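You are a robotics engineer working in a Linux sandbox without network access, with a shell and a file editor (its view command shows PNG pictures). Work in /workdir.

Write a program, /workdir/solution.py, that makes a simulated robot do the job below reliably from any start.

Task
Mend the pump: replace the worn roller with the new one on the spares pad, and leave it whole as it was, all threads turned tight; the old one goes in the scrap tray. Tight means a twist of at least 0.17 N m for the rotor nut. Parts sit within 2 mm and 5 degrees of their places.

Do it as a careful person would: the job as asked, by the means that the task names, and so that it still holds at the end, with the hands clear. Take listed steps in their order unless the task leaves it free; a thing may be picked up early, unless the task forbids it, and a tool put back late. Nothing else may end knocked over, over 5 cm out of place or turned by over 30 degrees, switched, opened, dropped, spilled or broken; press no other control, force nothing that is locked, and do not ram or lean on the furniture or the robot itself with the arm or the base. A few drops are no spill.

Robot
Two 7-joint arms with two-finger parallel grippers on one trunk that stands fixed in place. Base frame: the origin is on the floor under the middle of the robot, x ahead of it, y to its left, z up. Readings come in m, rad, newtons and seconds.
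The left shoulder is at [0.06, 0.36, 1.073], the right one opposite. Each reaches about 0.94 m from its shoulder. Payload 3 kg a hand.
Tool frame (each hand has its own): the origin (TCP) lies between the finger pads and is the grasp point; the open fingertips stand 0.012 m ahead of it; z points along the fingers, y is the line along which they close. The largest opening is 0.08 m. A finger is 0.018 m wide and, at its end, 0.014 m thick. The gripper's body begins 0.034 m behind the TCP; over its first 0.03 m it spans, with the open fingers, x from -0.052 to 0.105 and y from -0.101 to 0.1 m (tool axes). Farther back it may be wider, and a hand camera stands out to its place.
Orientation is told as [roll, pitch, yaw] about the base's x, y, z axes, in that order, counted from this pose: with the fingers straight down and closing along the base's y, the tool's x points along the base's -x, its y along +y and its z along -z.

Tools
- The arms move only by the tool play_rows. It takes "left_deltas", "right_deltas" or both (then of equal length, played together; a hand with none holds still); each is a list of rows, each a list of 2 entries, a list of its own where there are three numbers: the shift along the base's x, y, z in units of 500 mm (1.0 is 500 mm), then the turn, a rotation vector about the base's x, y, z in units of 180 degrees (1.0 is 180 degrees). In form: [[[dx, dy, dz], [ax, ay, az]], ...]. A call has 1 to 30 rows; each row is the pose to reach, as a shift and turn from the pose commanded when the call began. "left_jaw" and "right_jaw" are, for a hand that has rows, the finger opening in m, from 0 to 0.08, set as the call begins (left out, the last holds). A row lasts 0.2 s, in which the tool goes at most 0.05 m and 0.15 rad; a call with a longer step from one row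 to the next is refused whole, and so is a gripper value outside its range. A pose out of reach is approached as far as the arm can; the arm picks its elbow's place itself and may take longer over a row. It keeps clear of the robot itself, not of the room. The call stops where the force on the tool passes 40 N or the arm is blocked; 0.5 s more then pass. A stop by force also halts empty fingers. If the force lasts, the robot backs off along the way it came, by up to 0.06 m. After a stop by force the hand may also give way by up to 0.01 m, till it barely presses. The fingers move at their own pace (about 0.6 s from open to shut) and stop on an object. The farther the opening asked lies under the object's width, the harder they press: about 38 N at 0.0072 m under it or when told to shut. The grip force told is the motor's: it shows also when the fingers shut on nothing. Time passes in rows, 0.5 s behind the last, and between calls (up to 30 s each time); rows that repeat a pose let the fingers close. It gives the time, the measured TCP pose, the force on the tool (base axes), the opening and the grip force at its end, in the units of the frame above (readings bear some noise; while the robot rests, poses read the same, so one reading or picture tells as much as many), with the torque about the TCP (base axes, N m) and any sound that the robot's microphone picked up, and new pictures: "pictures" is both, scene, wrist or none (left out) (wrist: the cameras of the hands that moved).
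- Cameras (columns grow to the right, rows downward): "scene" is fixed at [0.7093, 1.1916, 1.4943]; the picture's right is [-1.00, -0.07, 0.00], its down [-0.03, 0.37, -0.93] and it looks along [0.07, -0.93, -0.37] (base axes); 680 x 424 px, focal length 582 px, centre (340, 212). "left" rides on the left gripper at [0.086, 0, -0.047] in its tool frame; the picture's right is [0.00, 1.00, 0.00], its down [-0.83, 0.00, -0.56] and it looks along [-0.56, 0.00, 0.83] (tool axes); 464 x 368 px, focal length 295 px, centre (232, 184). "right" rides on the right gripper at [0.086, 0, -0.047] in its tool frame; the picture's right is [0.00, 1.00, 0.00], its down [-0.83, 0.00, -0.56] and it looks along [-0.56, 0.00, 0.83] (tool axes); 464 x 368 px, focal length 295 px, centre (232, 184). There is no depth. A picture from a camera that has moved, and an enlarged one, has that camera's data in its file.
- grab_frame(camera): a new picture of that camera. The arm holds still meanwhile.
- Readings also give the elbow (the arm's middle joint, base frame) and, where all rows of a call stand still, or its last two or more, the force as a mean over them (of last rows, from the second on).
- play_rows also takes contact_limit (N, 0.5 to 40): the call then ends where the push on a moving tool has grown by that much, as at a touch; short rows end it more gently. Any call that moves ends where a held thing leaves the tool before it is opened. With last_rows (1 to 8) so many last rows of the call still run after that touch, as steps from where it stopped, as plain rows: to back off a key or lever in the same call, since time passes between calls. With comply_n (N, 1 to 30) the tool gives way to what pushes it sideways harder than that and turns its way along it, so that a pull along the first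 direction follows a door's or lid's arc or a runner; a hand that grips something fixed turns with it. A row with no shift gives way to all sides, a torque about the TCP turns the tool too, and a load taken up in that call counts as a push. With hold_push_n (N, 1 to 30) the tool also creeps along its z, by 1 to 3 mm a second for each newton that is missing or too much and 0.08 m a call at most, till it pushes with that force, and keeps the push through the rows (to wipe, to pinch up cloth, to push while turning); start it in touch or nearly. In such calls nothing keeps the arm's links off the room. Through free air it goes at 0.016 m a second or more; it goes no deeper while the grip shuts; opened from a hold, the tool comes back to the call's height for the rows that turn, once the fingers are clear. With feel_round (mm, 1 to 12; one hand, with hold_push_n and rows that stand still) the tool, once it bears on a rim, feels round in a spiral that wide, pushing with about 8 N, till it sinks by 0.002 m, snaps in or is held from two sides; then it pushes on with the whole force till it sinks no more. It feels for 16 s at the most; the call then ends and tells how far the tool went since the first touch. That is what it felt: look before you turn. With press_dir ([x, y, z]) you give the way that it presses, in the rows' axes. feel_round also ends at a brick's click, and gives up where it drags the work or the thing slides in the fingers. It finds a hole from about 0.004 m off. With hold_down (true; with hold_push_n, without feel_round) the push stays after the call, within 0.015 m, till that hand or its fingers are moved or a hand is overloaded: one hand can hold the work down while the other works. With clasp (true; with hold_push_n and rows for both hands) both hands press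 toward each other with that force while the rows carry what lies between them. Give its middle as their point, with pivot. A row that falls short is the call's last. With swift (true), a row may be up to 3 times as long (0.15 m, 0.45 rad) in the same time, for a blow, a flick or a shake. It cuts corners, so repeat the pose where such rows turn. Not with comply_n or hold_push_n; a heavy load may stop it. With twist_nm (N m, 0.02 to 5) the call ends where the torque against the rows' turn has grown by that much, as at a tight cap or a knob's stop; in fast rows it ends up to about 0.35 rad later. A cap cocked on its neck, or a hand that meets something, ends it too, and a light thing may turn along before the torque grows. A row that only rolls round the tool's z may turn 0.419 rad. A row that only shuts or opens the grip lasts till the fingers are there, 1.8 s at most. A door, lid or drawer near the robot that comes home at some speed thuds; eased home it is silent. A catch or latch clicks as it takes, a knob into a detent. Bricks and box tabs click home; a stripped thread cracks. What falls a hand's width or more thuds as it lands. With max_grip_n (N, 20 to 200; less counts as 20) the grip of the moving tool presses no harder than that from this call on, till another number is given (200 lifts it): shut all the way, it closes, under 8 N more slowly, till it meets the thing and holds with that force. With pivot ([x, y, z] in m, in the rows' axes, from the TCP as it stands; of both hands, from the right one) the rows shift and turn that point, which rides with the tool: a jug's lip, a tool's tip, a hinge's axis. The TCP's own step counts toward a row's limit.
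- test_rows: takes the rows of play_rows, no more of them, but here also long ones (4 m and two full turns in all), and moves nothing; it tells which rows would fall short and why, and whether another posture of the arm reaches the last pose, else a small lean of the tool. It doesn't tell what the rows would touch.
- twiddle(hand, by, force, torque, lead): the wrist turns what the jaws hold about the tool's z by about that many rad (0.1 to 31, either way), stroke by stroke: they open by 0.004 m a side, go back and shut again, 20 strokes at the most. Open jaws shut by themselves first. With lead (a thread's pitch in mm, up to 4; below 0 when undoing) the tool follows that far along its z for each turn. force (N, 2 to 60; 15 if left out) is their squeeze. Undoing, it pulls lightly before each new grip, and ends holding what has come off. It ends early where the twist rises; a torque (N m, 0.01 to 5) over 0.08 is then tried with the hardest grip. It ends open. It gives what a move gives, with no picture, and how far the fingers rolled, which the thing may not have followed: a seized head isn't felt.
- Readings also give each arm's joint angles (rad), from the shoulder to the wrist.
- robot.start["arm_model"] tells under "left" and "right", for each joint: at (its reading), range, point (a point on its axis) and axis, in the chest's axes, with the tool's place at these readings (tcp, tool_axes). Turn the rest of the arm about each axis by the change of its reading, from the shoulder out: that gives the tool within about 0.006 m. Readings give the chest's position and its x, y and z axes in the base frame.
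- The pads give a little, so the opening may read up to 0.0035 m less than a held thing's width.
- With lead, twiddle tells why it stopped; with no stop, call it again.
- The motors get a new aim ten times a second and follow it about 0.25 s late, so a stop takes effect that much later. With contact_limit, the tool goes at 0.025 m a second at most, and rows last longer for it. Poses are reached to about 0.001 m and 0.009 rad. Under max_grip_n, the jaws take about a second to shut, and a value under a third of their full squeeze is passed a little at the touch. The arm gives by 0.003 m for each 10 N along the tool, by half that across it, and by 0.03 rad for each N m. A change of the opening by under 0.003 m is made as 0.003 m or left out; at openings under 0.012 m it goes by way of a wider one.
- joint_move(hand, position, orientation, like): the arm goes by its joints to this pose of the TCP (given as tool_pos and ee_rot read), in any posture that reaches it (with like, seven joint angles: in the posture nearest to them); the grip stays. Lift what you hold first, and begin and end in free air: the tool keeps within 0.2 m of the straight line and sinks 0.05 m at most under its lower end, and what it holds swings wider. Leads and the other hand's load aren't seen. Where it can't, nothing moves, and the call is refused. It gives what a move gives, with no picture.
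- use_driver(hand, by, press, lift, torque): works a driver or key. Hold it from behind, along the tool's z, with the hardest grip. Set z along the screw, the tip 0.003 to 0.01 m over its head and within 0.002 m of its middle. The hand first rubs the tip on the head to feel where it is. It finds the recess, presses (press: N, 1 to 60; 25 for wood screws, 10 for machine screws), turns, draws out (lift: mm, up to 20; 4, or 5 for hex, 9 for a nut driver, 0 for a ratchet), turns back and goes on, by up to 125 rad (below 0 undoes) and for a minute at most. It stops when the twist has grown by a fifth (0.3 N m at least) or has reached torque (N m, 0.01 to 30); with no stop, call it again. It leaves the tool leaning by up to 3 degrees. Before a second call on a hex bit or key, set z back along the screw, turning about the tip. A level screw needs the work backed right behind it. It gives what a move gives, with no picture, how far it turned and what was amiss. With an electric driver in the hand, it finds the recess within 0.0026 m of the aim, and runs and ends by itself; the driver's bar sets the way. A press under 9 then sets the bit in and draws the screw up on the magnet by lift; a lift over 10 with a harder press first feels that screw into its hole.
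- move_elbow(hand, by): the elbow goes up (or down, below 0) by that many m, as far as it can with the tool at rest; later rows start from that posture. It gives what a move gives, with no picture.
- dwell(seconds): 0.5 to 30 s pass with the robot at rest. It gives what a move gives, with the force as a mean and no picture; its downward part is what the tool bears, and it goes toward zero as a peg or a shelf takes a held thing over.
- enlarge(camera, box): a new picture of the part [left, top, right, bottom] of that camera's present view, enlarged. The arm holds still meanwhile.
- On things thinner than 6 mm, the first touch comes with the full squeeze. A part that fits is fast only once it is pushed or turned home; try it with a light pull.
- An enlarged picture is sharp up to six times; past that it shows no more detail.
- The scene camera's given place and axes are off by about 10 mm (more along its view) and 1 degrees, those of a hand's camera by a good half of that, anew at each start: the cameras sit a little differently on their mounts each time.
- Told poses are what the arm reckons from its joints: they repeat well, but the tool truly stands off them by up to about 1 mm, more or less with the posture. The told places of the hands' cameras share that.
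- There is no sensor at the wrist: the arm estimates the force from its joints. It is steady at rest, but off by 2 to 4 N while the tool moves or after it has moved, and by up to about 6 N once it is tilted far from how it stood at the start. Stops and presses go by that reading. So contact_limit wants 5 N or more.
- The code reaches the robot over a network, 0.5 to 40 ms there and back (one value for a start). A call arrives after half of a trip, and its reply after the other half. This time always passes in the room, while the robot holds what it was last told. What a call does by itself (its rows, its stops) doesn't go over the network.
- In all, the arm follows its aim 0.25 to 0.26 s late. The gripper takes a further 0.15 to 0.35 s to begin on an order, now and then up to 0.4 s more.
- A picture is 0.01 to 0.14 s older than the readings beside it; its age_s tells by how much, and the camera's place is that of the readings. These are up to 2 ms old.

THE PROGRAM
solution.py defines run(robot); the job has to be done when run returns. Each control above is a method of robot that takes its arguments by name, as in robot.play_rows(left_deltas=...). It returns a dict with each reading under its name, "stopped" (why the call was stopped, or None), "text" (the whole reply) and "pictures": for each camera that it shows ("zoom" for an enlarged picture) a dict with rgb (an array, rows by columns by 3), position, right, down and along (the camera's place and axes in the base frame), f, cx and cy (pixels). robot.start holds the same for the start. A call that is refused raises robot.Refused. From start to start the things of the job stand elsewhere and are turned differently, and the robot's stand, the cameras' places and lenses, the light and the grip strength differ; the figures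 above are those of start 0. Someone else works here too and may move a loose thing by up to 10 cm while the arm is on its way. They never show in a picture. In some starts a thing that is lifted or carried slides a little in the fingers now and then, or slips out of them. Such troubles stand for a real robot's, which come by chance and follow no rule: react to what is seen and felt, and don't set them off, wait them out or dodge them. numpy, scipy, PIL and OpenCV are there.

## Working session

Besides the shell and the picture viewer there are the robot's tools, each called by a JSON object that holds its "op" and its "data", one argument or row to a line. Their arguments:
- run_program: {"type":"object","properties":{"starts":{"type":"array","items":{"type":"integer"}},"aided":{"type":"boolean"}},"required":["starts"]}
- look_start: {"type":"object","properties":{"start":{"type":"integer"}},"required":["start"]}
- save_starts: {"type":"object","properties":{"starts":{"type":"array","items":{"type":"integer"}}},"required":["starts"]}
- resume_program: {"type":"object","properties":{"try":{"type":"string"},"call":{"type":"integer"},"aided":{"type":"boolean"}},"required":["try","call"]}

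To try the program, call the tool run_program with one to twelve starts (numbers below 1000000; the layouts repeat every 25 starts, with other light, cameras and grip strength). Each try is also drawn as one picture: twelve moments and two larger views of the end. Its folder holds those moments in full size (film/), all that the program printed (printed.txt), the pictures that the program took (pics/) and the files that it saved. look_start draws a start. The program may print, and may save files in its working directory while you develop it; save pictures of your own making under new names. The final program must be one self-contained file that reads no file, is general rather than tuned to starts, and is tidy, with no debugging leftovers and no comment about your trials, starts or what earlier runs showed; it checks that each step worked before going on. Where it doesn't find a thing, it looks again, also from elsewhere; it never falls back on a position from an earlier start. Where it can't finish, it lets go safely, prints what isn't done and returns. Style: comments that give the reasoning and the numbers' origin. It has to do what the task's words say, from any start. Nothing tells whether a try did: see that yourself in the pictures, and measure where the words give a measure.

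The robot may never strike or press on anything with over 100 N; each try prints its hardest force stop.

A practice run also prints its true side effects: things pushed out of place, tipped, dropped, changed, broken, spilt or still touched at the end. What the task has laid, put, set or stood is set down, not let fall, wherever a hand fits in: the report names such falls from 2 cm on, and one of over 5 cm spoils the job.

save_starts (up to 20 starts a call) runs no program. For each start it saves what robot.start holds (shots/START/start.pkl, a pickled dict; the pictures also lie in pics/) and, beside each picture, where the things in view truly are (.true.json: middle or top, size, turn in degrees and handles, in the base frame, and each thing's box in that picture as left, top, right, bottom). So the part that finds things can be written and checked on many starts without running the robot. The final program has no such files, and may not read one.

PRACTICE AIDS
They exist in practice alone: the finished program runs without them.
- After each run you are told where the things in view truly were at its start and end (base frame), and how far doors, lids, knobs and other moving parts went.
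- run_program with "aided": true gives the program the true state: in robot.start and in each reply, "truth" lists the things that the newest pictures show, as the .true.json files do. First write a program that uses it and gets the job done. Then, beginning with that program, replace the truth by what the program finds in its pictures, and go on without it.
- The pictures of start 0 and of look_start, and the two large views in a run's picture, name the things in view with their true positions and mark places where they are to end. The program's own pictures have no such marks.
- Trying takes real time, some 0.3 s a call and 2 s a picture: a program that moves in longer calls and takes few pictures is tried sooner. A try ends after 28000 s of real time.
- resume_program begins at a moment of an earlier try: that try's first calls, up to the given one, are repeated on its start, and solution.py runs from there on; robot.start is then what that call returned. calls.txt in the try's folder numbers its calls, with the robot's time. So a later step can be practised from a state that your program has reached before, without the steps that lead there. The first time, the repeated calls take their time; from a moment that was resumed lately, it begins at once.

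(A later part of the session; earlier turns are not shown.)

```bash
cd /workdir && sed -n 330,760p solution.py
```

```text
    def pose(self):
        shift, turn = np.split(self.camera.mount, 2)
        return self.told_place + self.told_axes.apply(shift), (self.told_axes * Rotation.from_rotvec(turn)).as_matrix()

    def project(self, points):
        """The pixels at which these points show."""
        place, axes = self.pose()
        local = (points - place) @ axes
        return self.centre + self.f * local[..., :2] / np.maximum(local[..., 2:], 1e-3)

    def on_level(self, pixels, z):
        """The places at height z that these pixels show."""
        place, axes = self.pose()
        rays = np.c_[(pixels - self.centre) / self.f, np.ones(len(pixels))] @ axes.T
        return place[:2] + rays[:, :2] * (z - place[2]) / rays[:, 2:]

    def from_above(self, image, grid, z):
        """The image laid onto the map, as it would be if all that it shows were at height z."""
        place, axes = self.pose()
        lens = np.array([[self.f, 0, self.centre[0]], [0, self.f, self.centre[1]], [0, 0, 1]])
        plane = np.column_stack([(0, grid.cell, 0), (grid.cell, 0, 0), np.r_[grid.corner, z] - place])
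        return cv2.warpPerspective(image[:self.clear_rows], lens @ axes.T @ plane, grid.shape[::-1],
                                   flags=cv2.INTER_LINEAR | cv2.WARP_INVERSE_MAP)

    def covers(self, grid, z, margin):
        """Which cells of the map this view shows, with a margin to its border."""
        seen = self.from_above(np.ones_like(self.grey), grid, z)
        return cv2.erode(seen, grid.disc(margin)) > 0.99


def grain(view, grid, z):
    """The fine pattern of a view laid onto the map, with shading taken out and the contrast made even."""
    flat = view.from_above(view.grey, grid, z)
    fine = blur(flat, 0.8) - blur(flat, 3)
    return view.covers(grid, z, 0.005) * fine / np.sqrt(blur(fine ** 2, 5) + 1e-4)


def match_patches(first, second, reach, half=16):
    """Pairs of cells at which two maps show the same patch, at most `reach` cells apart.

    A match counts if it correlates well and falls off along both axes (a bare edge does not); a parabola through the
    peak then gives its place to a fraction of a cell.
    """
    found, wide = [], half + reach
    for row in range(wide, first.shape[0] - wide, 24):
        for col in range(wide, first.shape[1] - wide, 24):
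            patch = np.s_[row - half:row + half, col - half:col + half]
            if not (first[patch].all() and second[patch].all()):
                continue
            window = second[row - wide:row + wide, col - wide:col + wide]
            fit = cv2.matchTemplate(window, first[patch], cv2.TM_CCOEFF_NORMED)
            _, best, _, (j, i) = cv2.minMaxLoc(fit)
            if best < 0.55 or not (0 < i < 2 * reach and 0 < j < 2 * reach):
                continue
            before, after = np.array([fit[i - 1, j], fit[i, j - 1]]), np.array([fit[i + 1, j], fit[i, j + 1]])
            sharpness = 2 * best - before - after
            if sharpness.min() > 0.04:
                found.append([(row, col), (row + i - reach, col + j - reach) + (after - before) / (2 * sharpness)])
    return np.reshape(found, (-1, 2, 2))


def calibrate(views, grid, bench):
    """Find the camera's true mount from views of the bench. Returns whether enough of the bench was matched.

    A spot of the bench's grain has to come out at one place from every view, and views with the hand turned and at
    different heights make each of the mount's six errors show. The search narrows from 30 mm, which the told mount may
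    be off by between two views, to 4 mm.
    """
    camera = views[0].camera
    for reach in (30, 20, 4):
        pairs = []
        for (a, grain_a), (b, grain_b) in combinations([(view, grain(view, grid, bench)) for view in views], 2):
            places = np.insert(grid.place(match_patches(grain_a, grain_b, reach)), 2, bench, axis=2)
            pairs.append((a, a.project(places[:, 0]), b, b.project(places[:, 1])))
        # A pair of views with much overlap must not outvote the others.
        weights = np.concatenate([np.full((len(in_a), 1), np.sqrt(4 / (len(in_a) + 12))) for _, in_a, _, _ in pairs])

        def misfit(mount):
            camera.mount = mount
            gaps = np.concatenate([a.on_level(in_a, bench) - b.on_level(in_b, bench) for a, in_a, b, in_b in pairs])
            # Gaps over 0.5 mm count less and less (things off the bench's plane); 0.006 is the mount's stated error.
            return np.r_[(weights * np.arcsinh(gaps / 0.0005)).ravel(), mount / 0.006]

        camera.mount = least_squares(misfit, camera.mount, x_scale=0.01, method="lm").x
    return len(weights) > 150


def bare_bench(views, grid, z):
    """Where the bench is free: there two views show the same grain, to within a cell; on anything higher they part."""
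    agreement = np.zeros(grid.shape, np.float32)
    for a, b in combinations([grain(view, grid, z) for view in views], 2):
        energy = np.sqrt((blur(a * a, 4) + 0.05) * (blur(b * b, 4) + 0.05))
        for shift in ((0, 0), (0, 1), (1, 0), (0, -1), (-1, 0)):
            agreement = np.maximum(agreement, blur(a * np.roll(b, shift, (0, 1)), 4) / energy)
    bare = cv2.morphologyEx(np.uint8(blur(agreement, 2) > 0.62), cv2.MORPH_CLOSE, grid.disc(0.004))
    return cv2.morphologyEx(bare, cv2.MORPH_OPEN, grid.disc(0.012)) > 0


def mean_over_views(views, grid, z, score):
    """A score for each cell, from the views that show it. The added 0.5 makes a single view count for less."""
    seen = [view.covers(grid, z, 0.012) for view in views]
    return np.sum([covered * score(view) for view, covered in zip(views, seen)], axis=0) / (np.sum(seen, axis=0) + 0.5)


def coloured_patch(views, grid, z, colour):
    """The largest patch of a colour, filled out over what stands on it or is printed on it."""
    share = mean_over_views(views, grid, z, lambda view: view.from_above(view.mask(colour), grid, z))
    mask = cv2.morphologyEx(np.uint8(share > 0.4), cv2.MORPH_OPEN, grid.disc(0.004))
    outlines, _ = cv2.findContours(mask, cv2.RETR_EXTERNAL, cv2.CHAIN_APPROX_SIMPLE)
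    largest = sorted(map(cv2.convexHull, outlines), key=cv2.contourArea)[-1:]
    return cv2.drawContours(0 * mask, largest, -1, 1, cv2.FILLED) > 0


def likeness(views, grid, part, foot):
    """How much each cell looks like the part with its underside at height `foot`."""
    level, face, *around = part.blob

    def score(view):
        # A sound roller has the bench's hue, so there the brightness has to tell them apart.
        image = view.from_above(view.mask(part.colour) * (1 + view.grey * (part.colour is PALE)), grid, foot + level)
        return grid.ring_mean(image, *face) - np.max([grid.ring_mean(image, *ring) for ring in around], axis=0)

    return mean_over_views(views, grid, foot + level, score)


def novelty(earlier, grid, z):
    """Where something of a roller's size has turned up. `earlier` maps each view to one from the same pose.

    This finds a pale roller on its side, which looks too much like the bench. Broad changes, as of shadows, are taken
    out, and so are changes that go on well beyond a roller's length.
    """
    def score(view):
        change = view.from_above(view.colour, grid, z) - earlier[view].from_above(earlier[view].colour, grid, z)
        change = np.linalg.norm(blur(change, 0.7) - blur(change, 8), axis=2)
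        change = change / (change + 0.15)
        return grid.ring_mean(change, 0, 0.01) - grid.ring_mean(change, 0.024, 0.032)

    return mean_over_views(list(earlier), grid, z, score)


def pump_likeness(views, grid, z):
    """How much each cell looks like the pump's axis: the blue plate at height z, inside the dark track 2 cm lower."""
    total = 0
    for view in views:
        blue = view.mask(BLUE)
        dark = ramp(-blur(view.grey, 1), 0.1, 0.4) * (1 - blue)
        total += (grid.ring_mean(view.from_above(blue, grid, z), 0, 0.032)
                  * grid.ring_mean(view.from_above(dark, grid, z - 0.02), 0.046, 0.06))
    return total / len(views)


def contrast(view, part, places, turns, gap, offset=0.0):
    """Lay the part's outline into a view at many poses, and compare the picture `gap` to either side of it.

    Gives, for each pose and each piece of the outline: the step in colour across it, whether one side has the part's
    own colour, and its apparent length (zero if it faces away). `offset` moves the comparison sideways off the edge.
    """
    eye, axes = view.pose()
    turns, places = np.float32(axes.T @ turns).swapaxes(0, 1), np.float32((places - eye) @ axes).T[..., None, None]
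    rims = np.float32(part.rims.T)
    points, along = np.tensordot(turns, rims[0:3], 1) + places, np.tensordot(turns, rims[3:6], 1)
    facing = [np.sum(np.tensordot(turns, normal[:, 1], 1) * points[:, :, 1], axis=0) <= 0
              for normal in (rims[6:9], rims[9:12])]
    # Square to both the edge and the line of sight.
    across = np.array([points[i - 2] * along[i - 1] - points[i - 1] * along[i - 2] for i in range(3)])
    length = np.sqrt(np.sum(across ** 2, axis=0)) + 1e-9
    # Blurred in step with the gap, so that a pose that is only near the truth already feels the edge.
    gap_in_pixels = gap * view.f / np.linalg.norm(places[:, 0])
    image = blur(np.dstack([view.colour, view.mask(part.colour)]), max(0.7, 0.6 * gap_in_pixels))
    sides = []
    for shift in (offset - gap, offset + gap):
        x, y, z = (points + across * ((rims[12] + float(shift)) / length)).reshape(3, len(length), -1)
        pixels = (float(centre) + value * (view.f / z) for centre, value in zip(view.centre, (x, y)))
        seen = cv2.remap(image, *pixels, cv2.INTER_LINEAR, borderValue=(np.nan,) * 4)
        sides.append(seen.reshape(*length.shape, 4).mean(axis=1))
    step = np.sqrt((sides[1] - sides[0]) ** 2 @ np.float32((1, 1, 1, 0.25)))
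    shown = (facing[0] | facing[1]) * length[:, 1] / np.linalg.norm(points[:, :, 1], axis=0)
    return np.nan_to_num([step, np.maximum(sides[0][..., 3], sides[1][..., 3]), shown])


class Fit(NamedTuple):
    """A fitted pose. `match` (0 to 1) tells whether the part is there at all; `evidence` tells rival poses apart."""

    match: float
    evidence: float
    place: np.ndarray
    attitude: Rotation


def fit(views, part, place, attitude, doubts):
    """The pose near a guess at which the part's outline lies best on the edges in the views.

    `doubts` are how far the guess may be off along the base's axes and about the part's own; zero holds one fixed. Many
    poses are scattered over that range, and the best breed twelve ever closer generations, which takes a doubt of 16 mm
    to under 0.2 mm. The seed is fixed so that the same pictures give the same answer.
    """
    random = np.random.default_rng(0)
    spread = np.diag(doubts)[np.flatnonzero(doubts)]
    pivot = part.rims[..., 2].mean() * UP
    size = np.abs(part.rims[..., :3] - pivot).max()

    def posed(trials):
        changes = trials @ spread
        turns = (attitude * Rotation.from_rotvec(changes[:, 3:])).as_matrix()
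        return place + attitude.apply(pivot) + changes[:, :3] - turns @ pivot, turns

    def contrasts(*arguments):
        return np.concatenate([contrast(view, part, *arguments) for view in views], axis=2)

    trials = random.uniform(-1, 1, (700 * len(spread), len(spread)))
    extent = np.max(spread * (1, 1, 1, size, size, size))
    for scatter in len(trials) ** (-1 / len(spread)) * 0.75 ** np.arange(12):
        step, own, length = contrasts(*posed(trials), np.clip(scatter * extent, 0.00025 * len(views), size / 10))
        # The step saturates, so that a few hard edges can't outvote many soft ones; a piece without one costs 0.3; and
        # a piece that borders on the part's colour counts threefold.
        ranking = np.argsort(-np.sum(length * (own + 0.5) * (step / (step + 0.15) - 0.3), axis=1))
        best = trials[ranking[:len(trials) // 100 + 10]]
        parents, first, second = random.choice(best, (3, 100 * len(spread)))
        children = random.normal(parents, scatter / 2) + random.uniform(0, 0.8, (len(parents), 1)) * (first - second)
        trials = np.r_[best, children]
    places, turns = posed(best[:5].mean(axis=0, keepdims=True))
    # For the verdict, a piece lies on an edge if the step there (over 1.8 pixels a side) is a fifth greater than just
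    # inside and outside it. In each view, a third of those pieces has to border on the part's colour.
    gap = max(0.0003, 1.8 * np.linalg.norm(place - views[0].told_place) / views[0].f)
    step, own, length = contrasts(places, turns, gap)
    inside, outside = (contrasts(places, turns, gap, offset * gap)[0] for offset in (-3, 3))
    sharp = length * (step > 1.2 * np.maximum(inside, outside) + 0.01)
    coloured = np.reshape(sharp * (own > 0.3), (len(views), -1)).sum(axis=1) * len(views)
    match = min(sharp.sum(), 3 * coloured.min()) / length.sum()
    # Its hue alone says little, so at least half of the body has to be pale as well.
    if part.colour is PALE:
        body = places[0] + (pivot + 0.6 * (part.rims[..., :3] - pivot)) @ turns[0].T
        for view in views:
            pale = cv2.remap(view.mask(PALE), np.float32(view.project(body)), None, cv2.INTER_LINEAR)
            match = min(match, 2 * pale.mean())
    return Fit(match, np.sum(length * (step / (step + 0.15) - 0.3)), places[0], Rotation.from_matrix(turns[0]))


# ---------------------------------------------------------------- one arm

class Hand:
    """One arm: its readings, its reach, its moves and its camera."""

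    def __init__(self, robot, name):
        self.robot, self.name, self.reading = robot, name, robot.start
        self.side = 1 if name == "left" else -1
        model = robot.start["arm_model"][name]
        self.shoulder = np.add(robot.start["chest position"], model["point"][0])
        self.rest = self.shoulder + (0.39, self.side * 0.09, 0.15)  # high, and out of the other arm's way
        self.roll_sign = np.sign(model["axis"][6][2])  # from the last joint's angle to a turn about the vertical
        self.roll_range = np.sort(self.roll_sign * np.array(model["range"][6]))
        self.aim = self.attitude  # the attitude last asked for
        self.camera = Camera()
        self.trued = False  # whether the camera has been checked against the hand's own axis
        self.holding = None
        self.heard = ""
        self.whole_view = self.whole_attitude = self.whole_tcp = None  # the last whole picture, and the pose it was from

    def read(self, what):
        return np.array(self.reading[f"{self.name}_{what}"])

    @property
    def tcp(self):
        return self.read("tool_pos")

    @property
    def attitude(self):
        return Rotation.from_euler("xyz", self.read("ee_rot"))

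    @property
    def yaw(self):
        return lean_and_yaw(self.attitude)[1]

    @property
    def wrist_roll(self):
        return self.roll_sign * self.read("joint angles")[6]

    @property
    def wound_up(self):
        """Whether the arm has left its plain posture (elbow up, wrist bent down), on which the estimates below rest.

        In that posture the joints that turn the links about their own axes stay under about 1 rad.
        """
        joints = self.read("joint angles")
        return abs(joints[[0, 2, 4]]).max() > 1.4 or joints[5] < 0.1

    def spare_reach(self, points, attitudes=about_z(0)):
        """How much farther the arm could stretch with the hand at these poses; below zero they are out of reach."""
        along, across = np.split(attitudes.inv().apply(points - self.shoulder)[..., ::-1], [1], axis=-1)
        return ARM_LENGTH - np.hypot(along[..., 0] + HAND_LENGTH, np.linalg.norm(across, axis=-1) - WRIST_OFFSET)

    def wrist_for(self, points, attitudes):
        """About the three angles that the wrist takes at these poses: the forearm's twist, the bend and the roll."""
        x, y, z = (points + attitudes.apply(UP * HAND_LENGTH) - self.shoulder).T
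        # A straight-line stand-in for the elbow's triangle: the forearm is steeper for a nearer or lower wrist.
        slope = 0.4 + 3 * self.spare_reach(points, attitudes) - 1.8 * z
        forearm = Rotation.from_euler("ZY", np.stack([np.arctan2(y, x), -np.arctan2(1, slope)], axis=-1))
        twist, bend, roll = (forearm.inv() * attitudes).as_euler("ZYZ").T
        return twist, bend, self.roll_range.mean() + wrap(roll - self.roll_range.mean())

    def reaches(self, points, attitudes):
        """Whether the arm takes these poses easily. Near a straight wrist (no bend) it would have to swing about."""
        twist, bend, roll = self.wrist_for(points, attitudes)
        low, high = self.roll_range + (0.35, -0.35)  # the estimate of the roll is good to about that
        easy = (abs(twist) < 1.8) & (bend > 0.4) & (low < roll) & (roll < high)
        return easy & (self.spare_reach(points, attitudes) > 0.002)

    def within_reach(self, point, attitude):
        """The attitude, leant toward the shoulder as little as will bring the point into reach."""
        axis = np.cross(point - self.shoulder, UP)
        for lean in np.arange(0, 0.9, 0.01):
            leant = Rotation.from_rotvec(lean * axis / np.linalg.norm(axis)) * attitude
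            if self.spare_reach(point, leant) > 0:
                return leant
        raise Mishap("a place is out of the arm's reach")

    def play(self, rows, jaw=None, **options):
        """Play rows of (shift, rotation vector), and watch the load. Returns why the call stopped, if it did."""
        options[f"{self.name}_deltas"] = [[list(shift / 0.5), list(turn / np.pi)] for shift, turn in rows]
        if jaw is not None:
            options[f"{self.name}_jaw"] = jaw
        self.reading = self.robot.play_rows(**options)
        self.heard += str(self.reading.get("heard"))
        stopped = self.reading["stopped"] or ""
        # The pads give by 3.5 mm at most; a much smaller opening means that the fingers are empty.
        if self.holding and ("left the tool" in stopped or self.read("finger_gap") < self.holding.width - 0.008):
            raise Slipped(f"the {self.holding.name} slipped out of the fingers")
        return stopped

    def go(self, point, attitude, step, **options):
        """Go straight to a pose (no attitude: the last one) in rows of at most `step`. Returns why it stopped, if so."""
        self.aim = self.aim if attitude is None else attitude
        end = self.within_reach(point, self.aim)
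        end_lean, end_yaw = lean_and_yaw(end)
        twist, _, roll = self.wrist_for(point, end)
        for _ in range(8):
            lean, yaw = lean_and_yaw(self.attitude)
            # The wrist has less than a full turn, so the hand turns the way round that leaves it in its range. A small
            # correction always takes the short way.
            winding = twist + roll - self.roll_sign * self.read("joint angles")[[4, 6]].sum()
            winding *= (end * self.attitude.inv()).magnitude() > 0.3
            shift, tip, turn = point - self.tcp, end_lean - lean, winding + wrap(end_yaw - yaw - winding)
            # A row may turn 0.15 rad, and a call may have 30 rows.
            count = 1 + int(max(np.linalg.norm(shift) / step, (abs(turn) + np.linalg.norm(tip)) / 0.14))
            rows = []
            for share in np.arange(1, min(count, 30) + 1) / count:
                between = Rotation.from_rotvec(lean + share * tip) * about_z(yaw + share * turn)
                rows.append((share * shift, (between * self.attitude.inv()).as_rotvec()))
            stopped = self.play(rows, **options)
            if stopped or len(rows) == count:
                return stopped
        return "the arm makes no headway"

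    def move(self, point, attitude=None, jaw=None, **options):
        """Go through free air: at 0.2 m/s, or half as fast with a load."""
        stopped = self.go(point, attitude, 0.02 if self.holding else 0.04, jaw=jaw, **options)
        if stopped:
            raise Bumped(stopped)

    def settle(self, point, attitude=None):
        """Come to a pose as exactly as the arm can. It lands within about 1 mm, and a repeat mostly halves that."""
        for _ in range(3):
            self.move(point, attitude, contact_limit=12)
            if np.linalg.norm(self.tcp - point) < 0.0005:
                break
        if np.linalg.norm(self.tcp - point) > 0.002 or (self.attitude * self.aim.inv()).magnitude() > 0.06:
            raise Bumped("the arm fell short of its pose")

    def feel_to(self, point, force=7):
        """Creep toward a point until something is touched, and tell whether it was. The force errs by up to 6 N."""
        return bool(self.go(point, None, 0.0015, contact_limit=force))

    def shift(self, rise, count=1, **options):
        """Move straight up (or down) in so many rows."""
        return self.play([(UP * rise * (i + 1) / count, 0 * UP) for i in range(count)], **options)

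    def press(self, force, **options):
        """Push along the fingers with this force for 1.6 s."""
        self.shift(0, 8, hold_push_n=force, **options)

    def set_jaws(self, opening):
        self.shift(0, 2, jaw=opening)

    def roll(self, angle, rise, step=0.4, **options):
        """Turn about the vertical while rising evenly. A row that only rolls may turn 0.419 rad."""
        count = 1 + int(abs(angle) / step)
        rows = [(UP * rise * share, UP * angle * share) for share in np.arange(1, count + 1) / count]
        stopped = self.play(rows, **options)
        self.aim = about_z(self.yaw)
        return stopped

    def look(self):
        """A whole picture from the hand's camera."""
        self.whole_view = View(self.robot.grab_frame(camera=self.name)["pictures"][self.name], self.camera)
        self.whole_attitude, self.whole_tcp = self.attitude, self.tcp
        return self.whole_view

    def look_at(self, point, radius):
        """An enlarged picture of what lies within the radius of a point, at up to the six times that are sharp.

        The camera rides with the hand, so the last whole picture tells where the point shows now.
        """
        point = self.whole_tcp + (self.whole_attitude * self.attitude.inv()).apply(point - self.tcp)
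        view = self.whole_view
        size = np.array(view.rgb.shape[1::-1])
        share = np.clip(2 * view.f * radius / np.linalg.norm(point - view.told_place) / size[1], 1 / 6, 0.9)
        corner = np.clip(view.project(point) - share * size / 2, 0, (1 - share) * size)
        box = [int(edge) for edge in (*corner, *(corner + share * size))]
        return View(self.robot.enlarge(camera=self.name, box=box)["pictures"]["zoom"], self.camera)


def hand_outline(width):
    """Points on the underside of the upright hand, from its TCP, with the fingers open for this width.

    The spans are those of the gripper's description; the tapers of the fingers and the camera are measured on it.
    """
    body = [(x, y, z) for x, z in ((-0.04, 0.034), (-0.02, 0.034), (0, 0.034), (0.02, 0.034), (0.036, 0.034),
                                   (0.051, 0.043)) for y in np.linspace(-0.101, 0.101, 15)]
    camera = [(x, y, z) for x, z in ((-0.055, 0.035), (-0.07, 0.036), (-0.085, 0.044), (-0.099, 0.052), (-0.118, 0.09))
              for y in (-0.03, -0.01, 0.01, 0.03)]
    wrist = [0.055 * towards(angle) + z * UP for angle in np.arange(8) * np.pi / 4 for z in np.linspace(0.08, 0.24, 5)]
    finger = ((-0.004, -FINGERTIP), (0.005, -FINGERTIP), (0.014, -FINGERTIP), (0.02, 0.01), (0.026, 0.025))
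    fingers = [(x, side * ((width + JAW_MARGIN) / 2 + y), z)
               for x in (-0.009, 0, 0.009) for side in (1, -1) for y, z in finger]
    return np.array(body + camera + wrist + fingers)


# ---------------------------------------------------------------- the job

YAWS = np.radians(np.arange(-180, 180, 10))
```

```bash
cd /workdir && sed -n 760,1200p solution.py
```

```text
YAWS = np.radians(np.arange(-180, 180, 10))
# Views of a hand's half of the bench: (ahead of the pump, out to the hand's side, height, the hand's turn). Two low
# ones half a turn apart fix the camera's shift against the hand's axis; the others fix its turn and cover the bench.
SURVEY = [(-0.09, 0.30, 0.26, 0), (-0.03, 0.32, 0.11, -2.35), (-0.03, 0.32, 0.11, 0.8), (-0.03, 0.26, 0.21, 1.2),
          (-0.03, 0.26, 0.21, -1.2), (-0.03, 0.26, 0.21, 0), (0.0, 0.14, 0.28, 0), (-0.11, 0.08, 0.26, 0)]


class Job:
    """The pump, its parts and the bench as they are known, and the steps of the repair."""

    def __init__(self, robot):
        self.robot = robot
        self.hands = [Hand(robot, "left"), Hand(robot, "right")]
        self.hand = self.grip = None  # the hand at work (the other rests), and how it holds its part
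        self.pump_hand = None  # the hand that last measured the pump: its errors cancel only if it also does the fitting
        self.stray = None  # a part that lies where it fell or stuck, and has to be parked before the job goes on
        self.lost = None  # a part whose place is not known
        self.bench = USUAL_BENCH
        # Grip heights keep the fingertips off what lies below: the guard's top, the plate under the nut, the plate's
        # own face round its hub, and the track beside a roller.
        self.guard = Part("guard", KNOB_RIMS, radius=0.063, height=0.104, seat=0.050, entry=TRACK_TOP,
                          diameter=0.028, grip_height=0.097, colour=BLACK, blob=(0.093, (0, 0.011), (0.026, 0.032)))
        self.nut = Part("rotor nut", NUT_RIMS, radius=0.0125, height=0.014, seat=0.107, entry=SHAFT_TOP, tumbles=True,
                        diameter=0.025, grip_height=0.014, colour=BRASS, blob=(0.012, (0.005, 0.011), (0.017, 0.023)))
        self.plate = Part("rotor plate", PLATE_RIMS, radius=0.041, height=0.016, seat=0.091, entry=SHAFT_TOP, keyed=True,
                          diameter=0.026, grip_height=0.019, colour=BLUE, blob=(0.005, (0, 0.026), (0.044, 0.052)))
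        roller = dict(rims=ROLLER_RIMS, radius=0.0105, height=0.028, seat=0.063, entry=PIN_TOP, tumbles=True,
                      diameter=0.021, grip_height=0.027)
        self.worn = Part("worn roller", colour=BROWN, blob=(0.018, (0, 0.009), (0.022, 0.028)), **roller)
        self.new = Part("new roller", colour=PALE, blob=(0.029, (0.005, 0.009), (0, 0.002), (0.012, 0.017)), **roller)
        self.rotor = Part("rotor", ROTOR_RIMS, radius=0.039, height=0.034, seat=0.063, keyed=True,
                          colour=PALE, blob=(0.008, (0, 0.032), (0.046, 0.058)))
        self.parts = [self.guard, self.nut, self.plate, self.worn, self.new]
        self.fitted = [self.worn, self.plate, self.nut, self.guard]
        self.engaged = THREAD_TURNS  # how many turns the nut is on its thread
        self.bumps = []  # poses at which the hand met something
        self.missed_at = np.zeros(3)  # where the last look before a grip last failed
        self.origin = self.first_views = None  # the pump's place and the views of the first look round
        self.grid = self.places = None  # the map's cells; its layers follow, see map_bench
        self.tray = self.pad = self.table = self.bare = self.surroundings = None

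    # ------------------------------------------------------------ getting about

    def at(self, place, height):
        """The point at this height above the bench."""
        return np.r_[place[:2], self.bench + height]

    def use(self, hand):
        """Change to this hand; the other goes to its rest, so that the two never meet."""
        if self.hand not in (None, hand):
            self.withdraw(self.hand)
        self.hand = hand

    def pump_hands(self):
        """The hands that reach over the pump with 1 cm to spare, or else the one that comes nearest to that."""
        spare = [hand.spare_reach(self.at(self.rotor.place, 0.16)) for hand in self.hands]
        return [hand for hand, reach in zip(self.hands, spare) if reach >= min(max(spare), 0.01)]

    def choose_hand(self, place, hands=None):
        """Work with the hand that reaches a place best. Where both do, the one at work stays."""
        point = self.at(place, 0.06)
        self.use(max(hands or self.hands,
                     key=lambda hand: min(hand.spare_reach(point), 0.02) + 0.005 * (hand is self.hand)))

    def withdraw(self, hand):
        """Take a hand up over everything and back to its rest, and into the plain posture if it has left that."""
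        hand.move(np.r_[hand.tcp[:2], max(hand.tcp[2], self.bench + 0.2)])
        hand.move(hand.rest, about_z(0), jaw=None if hand.holding else 0.08)
        if hand.wound_up:
            with suppress(self.robot.Refused):
                hand.reading = self.robot.joint_move(hand=hand.name, position=list(hand.rest), orientation=[0, 0, 0],
                                                     like=list(self.robot.start[f"{hand.name}_joint angles"]))

    def safe_level(self):
        """The lowest height of the TCP at which the hand and its load pass everything by 14 mm."""
        held = self.hand.holding
        tallest = max([self.bench + SHAFT_TOP + (self.lost.height if self.lost else 0)]
                      + [part.top for part in self.parts if part is not held])
        hanging = held.grip_height + (0 if self.grip.straight else held.radius / 2) if held else 0
        return tallest + 0.014 + max(hanging, FINGERTIP + 0.005)

    def rise(self):
        """Go straight up to the safe level, if the hand is under it."""
        if self.hand.tcp[2] < self.safe_level() - 0.003:
            self.hand.move(np.r_[self.hand.tcp[:2], self.safe_level()])

    def travel(self, point, attitude, jaw=None):
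        """Go up, across and, ready for a touch, down."""
        self.rise()
        if self.hand.wound_up:
            self.withdraw(self.hand)
        self.hand.move(np.r_[point[:2], max(point[2], self.safe_level())], attitude, jaw)
        if distance(self.hand.tcp, point) > 0.02:
            raise Bumped("the arm fell short of its pose")
        if point[2] < self.safe_level():
            self.hand.move(point, contact_limit=12)

    def look_from(self, point, yaw=0.0):
        self.travel(point, about_z(yaw), jaw=0.08)
        return self.hand.look()

    # ------------------------------------------------------------ the first look round

    def find_pump(self):
        """Find the pump roughly in the first pictures, or else in others from farther out."""
        grid = Grid((0.7, 0), (0.7, 1.3), 0.004)  # all that the arms reach in front of the robot
        level = self.bench + self.plate.seat
        views = [View(self.robot.start["pictures"][hand.name], hand.camera) for hand in self.hands]
        for aside in (0.2, 0.4, None):
            for view in views:
                view.camera.balance([view])
            score = pump_likeness(views, grid, level)
            # The score is a product of two shares, each of which is well over a quarter at the pump.
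            if score.max() > 0.07:
                return self.place_pump(grid.peak(score), 0.0)
            if aside is None:
                raise Stuck("the pump is not in sight")
            for hand in self.hands:
                hand.move(self.at((0.58, hand.side * aside), 0.35), about_z(0))
            views = [hand.look() for hand in self.hands]

    def place_pump(self, middle, yaw):
        """Note the pump's axis and the rotor's turn, and with them the places of all fitted parts."""
        self.rotor.place, self.rotor.attitude = self.at(middle, self.rotor.seat), about_z(yaw)
        for part in self.fitted:
            part.place, part.attitude = self.seat_of(part), self.rotor.attitude

    def pins(self):
        """The feet of the rotor's pins, the worn roller's first."""
        return self.rotor.place + self.rotor.attitude.apply(PINS)

    def seat_of(self, part):
        """Where the part's underside belongs in the pump. The nut stands higher by the turns that it is undone."""
        if part in (self.worn, self.new):
            return self.at(self.pins()[0], part.seat)
        return self.at(self.rotor.place, part.seat + (part is self.nut) * (THREAD_TURNS - self.engaged) * PITCH)

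    def look_round(self, hand):
        self.use(hand)
        return [self.look_from(self.at(self.origin + (ahead, hand.side * aside, 0), height), hand.side * yaw)
                for ahead, aside, height, yaw in SURVEY]

    def survey(self):
        """Find the pump, calibrate the cameras, map the bench, feel its height and choose where to park the parts."""
        self.find_pump()
        self.origin = pump = self.rotor.place
        # The hand that is nearer to the pump looks last, and so is there to begin.
        self.hands.sort(key=lambda hand: hand.spare_reach(pump))
        self.hand = self.hands[1]
        self.first_views = {hand: self.look_round(hand) for hand in self.hands}
        for hand, views in self.first_views.items():
            hand.camera.balance(views)

        def calibrate_both():
            for hand, views in self.first_views.items():
                if not calibrate(views, Grid(pump + (0, hand.side * 0.22, 0), (0.42, 0.52), 0.001), self.bench):
                    raise Stuck(f"the {hand.name} camera shows too little of the bench to be calibrated")

        calibrate_both()
        views, near = sum(self.first_views.values(), []), Grid(pump, (0.2, 0.2), 0.002)
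        self.place_pump(near.peak(pump_likeness(views, near, self.bench + self.plate.seat + 0.005)), 0.0)
        self.map_bench(views)
        self.measure_pump(true_up=False)
        # The knob's top gives the bench's height to a fraction of a millimetre, which sharpens the calibration too.
        self.bench = self.gauge(self.guard, 0.025) - self.guard.seat - self.guard.height
        calibrate_both()
        self.place_pump(self.rotor.place, 0.0)
        # The new roller is only spotted now, to keep the parked parts away from it. It is examined when it is needed.
        self.new.place = next(iter(self.candidates(self.new, views, {})), self.at(pump, 0))
        for part in (self.guard, self.plate, self.nut):
            part.spot = self.plan_parking(part)[0]

    def map_bench(self, views):
        """Mark the tray, the pad, the bare bench, and the table: the stretch of bench that is safe to work over.

        Beyond the table, except toward the robot, something may stand, such as the leaning leaflet. It is taken to rise
        as steeply as that does (1.4 to 1) from the table's border.
        """
        self.grid = grid = Grid(self.rotor.place + (0.03, 0, 0), (0.56, 1.1), 0.0012)
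        self.places = grid.places()
        self.tray = coloured_patch(views, grid, self.bench + 0.6 * TRAY_RIM, RED)
        self.pad = coloured_patch(views, grid, self.bench + PAD_TOP, GREEN)
        bare = bare_bench(views, grid, self.bench)
        known = bare | self.tray | self.pad | (np.abs(self.places - self.rotor.place[:2]).max(axis=2) < 0.1)
        self.table = grid.room(~(cv2.morphologyEx(np.uint8(known), cv2.MORPH_CLOSE, grid.disc(0.025)) > 0)) > 0.012
        self.bare = bare & self.table
        behind = self.places[..., 0] > self.rotor.place[0] - 0.08
        self.surroundings = 1.4 * np.maximum(grid.room(self.table) - 0.006, 0) * behind

    def find_tray(self):
        """Look at the tray from close by until it is where it was expected: someone may move it."""
        for _ in range(4):
            if self.tray.any():
                middle = self.tray_middle()
                self.choose_hand(middle)
                views = [self.look_from(self.at(middle + (-0.06, self.hand.side * aside, 0), 0.22))
                         for aside in (0, 0.06)]
            else:
                middle, views = None, self.look_round(self.hands[0]) + self.look_round(self.hands[1])
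            self.tray = coloured_patch(views, self.grid, self.bench + 0.6 * TRAY_RIM, RED)
            self.tray &= self.tray.sum() * self.grid.cell ** 2 > 0.002  # a fifth of its 0.09 x 0.11 m
            if middle is not None and self.tray.any() and distance(middle, self.tray_middle()) < 0.015:
                return
        raise Stuck("the scrap tray is not to be found")

    def tray_middle(self):
        return self.at(np.mean(self.places[self.tray], axis=0), TRAY_FLOOR)

    # ------------------------------------------------------------ room for the hand

    def heights(self, without, planned=False):
        """A map of how high things stand on the bench, without one part; `planned` adds the parts' parking spots."""
        tray = self.tray * np.where(self.grid.room(~self.tray) < 0.008, TRAY_RIM, TRAY_FLOOR)
        squared = about_z(wrap(self.rotor.yaw, THIRD)).as_matrix()[:2, :2]
        along, across = np.moveaxis((self.places - self.rotor.place[:2]) @ squared, 2, 0)
        radii = np.hypot(along, across)
        # The pump: its base, the rotor's disc, the hose barbs, the track (open in front), the shaft, the pins.
        shapes = [((abs(along) < 0.075) & (abs(across) < 0.075), self.guard.seat), (radii < 0.06, self.rotor.seat),
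                  ((abs(along + 0.08) < 0.011) & (abs(abs(across) - 0.043) < 0.008), 0.04),
                  ((abs(radii - 0.047) < 0.007) & (along > -0.6 * radii), TRACK_TOP), (radii < 0.0055, SHAFT_TOP)]
        shapes += [(distance(self.places, pin) < radius, PIN_TOP)
                   for pin, radius in zip(self.pins(), (0.003, self.new.radius, self.new.radius))]
        for part in self.parts:
            if part is not without:
                radius = max(part.radius, distance(part.place, part.middle) + 0.5 * part.radius)
                shapes.append((distance(self.places, part.middle) < radius, part.top - self.bench))
                if planned and part.spot is not None:
                    shapes.append((distance(self.places, part.spot) < part.radius, part.height + PAD_TOP))
        return np.max([self.surroundings, tray, self.pad * PAD_TOP] + [inside * top for inside, top in shapes], axis=0)

    def best_pose(self, part, points, attitudes, costs, width=None):
        """The index of the cheapest pose that the arm reaches and at which the hand is clear, also when stood off.

        Under 2 mm of clearance rules a pose out, and less than 16 mm costs extra. So does a pose like one that met
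        something.
        """
        costs = np.where(self.hand.reaches(points, attitudes), costs, np.inf)
        for point, attitude in self.bumps:
            alike = abs((attitude.inv() * attitudes).as_matrix()[:, 1, 1]) > 0.8
            costs += 0.6 * (alike & (np.linalg.norm(points - point, axis=1) < 0.06))
        heights, outline = self.heights(part), hand_outline(width or part.width)
        outline = np.r_[outline, outline + UP * STAND_OFF]
        maps = [(self.bench + self.grid.swell(heights, margin), price)
                for margin, price in ((0.002, np.inf), (0.005, 0.2), (0.009, 0.1), (0.016, 0.1))]
        least, best = np.inf, None
        # Clearance only adds to the cost, so the dearer poses need no check once a cheap one is found.
        for batch in np.array_split(np.argsort(costs), 1 + len(costs) // 1000):
            if costs[batch[0]] >= least:
                break
            hands = points[batch, None] + outline @ attitudes[batch].as_matrix().transpose(0, 2, 1)
            totals = costs[batch]
            for tops, price in maps:
                totals[(hands[..., 2] < self.grid.read(tops, hands) + 0.0005).any(axis=1)] += price
            if totals.min() < least:
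                least, best = totals.min(), batch[totals.argmin()]
        if best is None:
            raise Crowded(part)
        return best

    def plan_grip(self, part):
        """The TCP and attitude at which to take a loose part, from along its axis if there is room for that.

        The fingers always close across the axis, but the hand may slant about their line: so a part that lies on its
        side or stands beside the pump can be taken too, and set down upright elsewhere. A cost of 1 is a radian of
        slant.
        """
        slant = 180 if part.tumbles else 90 if part.keyed and not part.face_down else 35
        headings = np.pi / 6 + np.arange(6) * np.pi / 3 if part.face_down else YAWS - part.yaw
        depths = PAD_MIDDLE + np.arange(4) * 0.0017  # in a tight place, the very fingertips will do
        yaws, slants, backs = pairings(headings, np.radians(np.arange(-slant, slant + 1, 5)), depths)
        # A face-down plate is taken at a corner and the opposite side; the pads' middle then lies 7 mm toward that
        # corner.
        if part.face_down:
            pads = PINS[abs(towards(yaws + np.pi / 2) @ PINS.T).argmax(axis=1)] / 4 + 0.005 * UP
        else:
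            pads = np.outer(part.grip_height - PAD_MIDDLE + 0.005 * part.keyed * abs(np.sin(slants)), UP)
        pitches = slants + np.pi * part.face_down
        attitudes = part.attitude * about_z(yaws) * Rotation.from_euler("y", pitches[:, None])
        wrists = attitudes.apply(UP)
        points = part.place + part.attitude.apply(pads) + backs[:, None] * wrists
        # Any slant means a second grip later, and the hand may lean 60 degrees at most.
        costs = (abs(slants) + 0.3 * (slants != 0) + 40 * backs + 0.02 * attitudes.magnitude()
                 + np.where(wrists[:, 2] < 0.5, np.inf, 0))
        best = self.best_pose(part, points, attitudes, costs)
        return points[best], attitudes[best]

    def plan_rest(self, part, spots):
        """The spot and the hand's attitude at which to set the held part down, upright if the grip allows it.

        A roller may stand on either end. A part rights itself from well inside its tipping angle (37 degrees for a
        roller, 45 for the nut). A nut that is held upside down is laid on its side, with room ahead of it for the next
        grip.
        """
        yaws, pitches = pairings(YAWS, np.radians(np.arange(-60, 61, 5)))
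        attitudes = Rotation.from_euler("ZY", np.c_[yaws, pitches])
        axes = (attitudes * self.grip.attitude).apply(UP)
        tilts = np.arccos(np.clip(abs(axes[:, 2]) if part in (self.worn, self.new) else axes[:, 2], -1, 1))
        upright = tilts < (0.6 if part is self.nut else 0.4)
        lying = part.tumbles & (abs(tilts - np.pi / 2) < 0.27)
        costs = 0.02 * abs(yaws) + np.select([upright, lying, tilts > np.pi - 0.1],
                                             [2 * tilts, 1.8 + 0.3 * axes[:, 0] + 2 * abs(axes[:, 2]), 4], np.inf)
        i, j = pairings(np.arange(len(spots)), np.flatnonzero(np.isfinite(costs)))
        middles = spots[i] + UP * part.half_height(axes[j])[:, None]
        room_ahead = self.grid.read(self.grid.room(self.heights(part) > 0.03), middles + 0.08 * axes[j])
        costs = costs[j] + 30 * distance(spots[i], spots[0]) + 15 * lying[j] * np.maximum(0.08 - room_ahead, 0)
        best = self.best_pose(part, middles - attitudes[j].apply(self.grip.middle), attitudes[j], costs)
        return spots[i[best]], attitudes[j[best]]

    def plan_parking(self, part):
        """Free spots for a part, the best first: near the pump, in reach of the hand that will refit it, away from the
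        table's border, and far enough from the other things for the hand to get at each (farther for the tall guard).
        """
        heights, grid = self.heights(part, planned=True), self.grid
        spots = []
        for floor, ground, margin in ((0, self.bare, part.radius + 0.008),
                                      (PAD_TOP, self.pad, max(0.025, 0.7 * part.radius))):
            fits = (grid.room(~ground) > margin) & (grid.room(heights > floor + 0.001) > part.radius + 0.008)
            spots.append(np.insert(self.places[::7, ::7][fits[::7, ::7]], 2, self.bench + floor, axis=1))
        spots = np.concatenate(spots)
        if not len(spots):
            raise Stuck(f"there is no room on the bench for the {part.name}")
        others = [other.spot if other in self.fitted else other.place for other in self.parts if other is not part]
        others = [place for place in others if place is not None] + [self.tray_middle()] * bool(self.tray.any())
        apart = part.radius + (0.13 if part is self.guard else 0.06)
        spare = np.max([hand.spare_reach(spots + UP * (part.height + 0.04)) for hand in self.pump_hands()], axis=0)
        costs = (distance(spots, self.rotor.place) + (spare < 0.005) * (1 - 30 * spare)
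                 + 4 * np.maximum(0.07 - grid.read(grid.room(~self.table), spots), 0)
                 + 5 * sum(np.maximum(apart - distance(spots, place), 0) for place in others))
        # A slanted hand needs more room.
        if self.hand.holding and not self.grip.straight:
            costs += 4 * np.maximum(0.13 - grid.read(grid.room(heights > 0.03), spots), 0)
        i, yaws = pairings(np.arange(len(spots)), YAWS)
        best = self.best_pose(part, spots[i] + UP * part.grip_height, about_z(yaws), costs[i] + 0.02 * abs(yaws))
        return spots[np.argsort(distance(spots, spots[i[best]]))[:200]]

    # ------------------------------------------------------------ finding parts

    def view_point(self, part):
        """From this height over a part the camera sees it whole, beside the fingers."""
        return np.r_[part.middle[:2], max(part.top + 0.055, self.safe_level())]

    def close_up(self, part, doubt):
        reach = np.abs(part.rims[..., :2]).max()
        return self.hand.look_at(part.place + part.axis * part.rims[..., 2].mean(), reach + doubt + 0.012)

    def measure(self, part, doubt):
        """Correct the place of a part whose height and tilt are known, from one picture. Returns whether it is there.
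        """
        doubts = (doubt, doubt, 0, 0, 0, 0.15 * part.keyed)
        match, _, place, attitude = fit([self.close_up(part, doubt)], part, part.place, part.attitude, doubts)
        if match >= MATCH:
            part.place, part.attitude = place, attitude
        return match >= MATCH

    def examine(self, part):
        """Find the whole pose of a part near its believed place, from two views 90 degrees apart. Returns whether it is
        there.
        """
        x, y, _ = self.rotor.place - part.middle
        # Close to the pump, the camera is turned to the outer side, so that the pump does not hide the part.
        heading = np.clip(np.arctan2(y, x), -1.2, 1.2) * (0.06 < np.hypot(x, y) < 0.14)
        point = self.view_point(part)
        inward = (self.hand.shoulder - point) / distance(self.hand.shoulder, point) * (1, 1, 0)
        point += inward * np.clip(-self.hand.spare_reach(point), 0, 0.07)
        views = []
        for yaw in (0.8, -0.8):
            self.travel(point, about_z(heading + yaw), jaw=0.08)
            views.append(self.close_up(part, 0.018))
        return self.recognise(part, views)

    def likely_poses(self, part, views):
        """Fit the part as standing, as tilted and as lying in four directions, and yield (match, place, attitude) for
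        each.
        """
        level, spin, pivot = about_z(part.yaw), THIRD / 2 * part.keyed, part.rims[..., 2].mean() * UP
        guesses = [(level, 0), (level, 0.55)]
        if part not in (self.guard, self.rotor):
            guesses += [(Rotation.from_euler("ZY", (heading, 1.4)), 0.45) for heading in np.arange(4) * np.pi / 4]
        for attitude, tilt in guesses:
            start = part.place + part.attitude.apply(pivot) - attitude.apply(pivot)
            *_, place, attitude = fit(views, part, start, attitude, (0.016, 0.016, 0.016, tilt, tilt, spin))
            # The nut and the plate look much the same either way up, so both ways are fitted closely and compared.
            twins = [(place, attitude), (place + 2 * attitude.apply(pivot), attitude * FLIP)]
            twins = [fit(views, part, *pose, (0.004, 0.004, 0.004, tilt / 3, tilt / 3, spin / 4))
                     for pose in twins[:2 if part in (self.nut, self.plate) else 1]]
            *_, place, attitude = max(twins, key=lambda twin: twin.evidence)
            if attitude.apply(UP)[2] > 0.99:
                place, attitude = place + attitude.apply(pivot) - pivot, about_z(lean_and_yaw(attitude)[1])
            # A fit that is free to tilt always matches a little better, which is allowed for.
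            yield max(twin.match for twin in twins) - 0.06 * (tilt > 0), place, attitude

    def recognise(self, part, views):
        """Take the best of the likely poses, unless it would have the part float or sink. Returns whether there is one.
        """
        heights = self.heights(part)
        support = self.grid.swell(heights * self.table, part.radius + 0.004)
        best = MATCH + 0.05, None, None
        for match, place, attitude in self.likely_poses(part, views):
            middle = place + attitude.apply(UP) * part.height / 2
            foot = middle[2] - part.half_height(attitude.apply(UP)) - self.bench
            sunk = (place + attitude.apply(part.rims[:, 0, :3]))[:, 2].min() < self.bench - 0.007
            match -= 0.3 * (sunk or foot > self.grid.read(support, middle) + 0.006)
            if match > best[0]:
                floor = self.grid.read(heights, middle)
                stands = abs(attitude.apply(UP)[2]) > 0.99 and abs(floor - foot) < 0.006
                best = match, middle + UP * (floor - foot) * stands, attitude
            if best[0] > 0.72:  # no wrong pose matches so well
                break
        match, middle, attitude = best
        if middle is None:
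            return False
        # The two sound rollers in the pump look just like the new one.
        if part is self.new and np.linalg.norm(self.pins()[1:] + UP * part.height / 2 - middle, axis=1).min() < 0.015:
            return False
        # A roller's ends are alike: its top is the one that points up, or toward the arm.
        if part in (self.worn, self.new) and attitude.apply(UP) @ (2 * UP + self.hand.shoulder - middle) < 0:
            attitude = attitude * FLIP
        part.put(middle, attitude)
        return True

    def candidates(self, part, views, earlier):
        """Up to five places in reach that look like the part, the likeliest first."""
        grid = Grid(self.origin + (0.03, 0, 0), (0.5, 1.0), 0.0015)
        places = grid.places()
        above = np.insert(places, 2, self.bench + 0.1, axis=2).reshape(-1, 3)
        spare = np.max([hand.spare_reach(above) for hand in self.hands], axis=0).reshape(grid.shape)
        allowed = self.grid.read(self.grid.room(self.table) < 0.04, places) & (spare > -0.1)
        # It may rest on the bench, on the tray, or on any level of the pump.
        feet = self.bench + np.array([0, 0.015, 0.03, 0.05, 0.063, 0.08, 0.095, 0.11])
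        scores = [likeness(views, grid, part, foot) for foot in feet]
        if part is self.new:
            for other in self.parts[:-1]:
                allowed &= distance(places, other.middle) > other.radius + 0.005
            allowed &= distance(places[:, :, None], self.pins()[1:]).min(axis=2) > 0.012
        if earlier and part is self.new:
            feet = np.r_[feet, self.bench, self.bench + 0.05]
            scores += [2 * novelty(earlier, grid, foot + part.radius) for foot in feet[-2:]]
        floor = self.bench + self.grid.read(self.grid.swell(self.heights(part) * self.table, part.radius), places)
        scores = np.array([score * (allowed & (score > 0.2) & (foot < floor + 0.02))
                           for score, foot in zip(scores, feet)])
        # At first, what lies near its last place is preferred.
```

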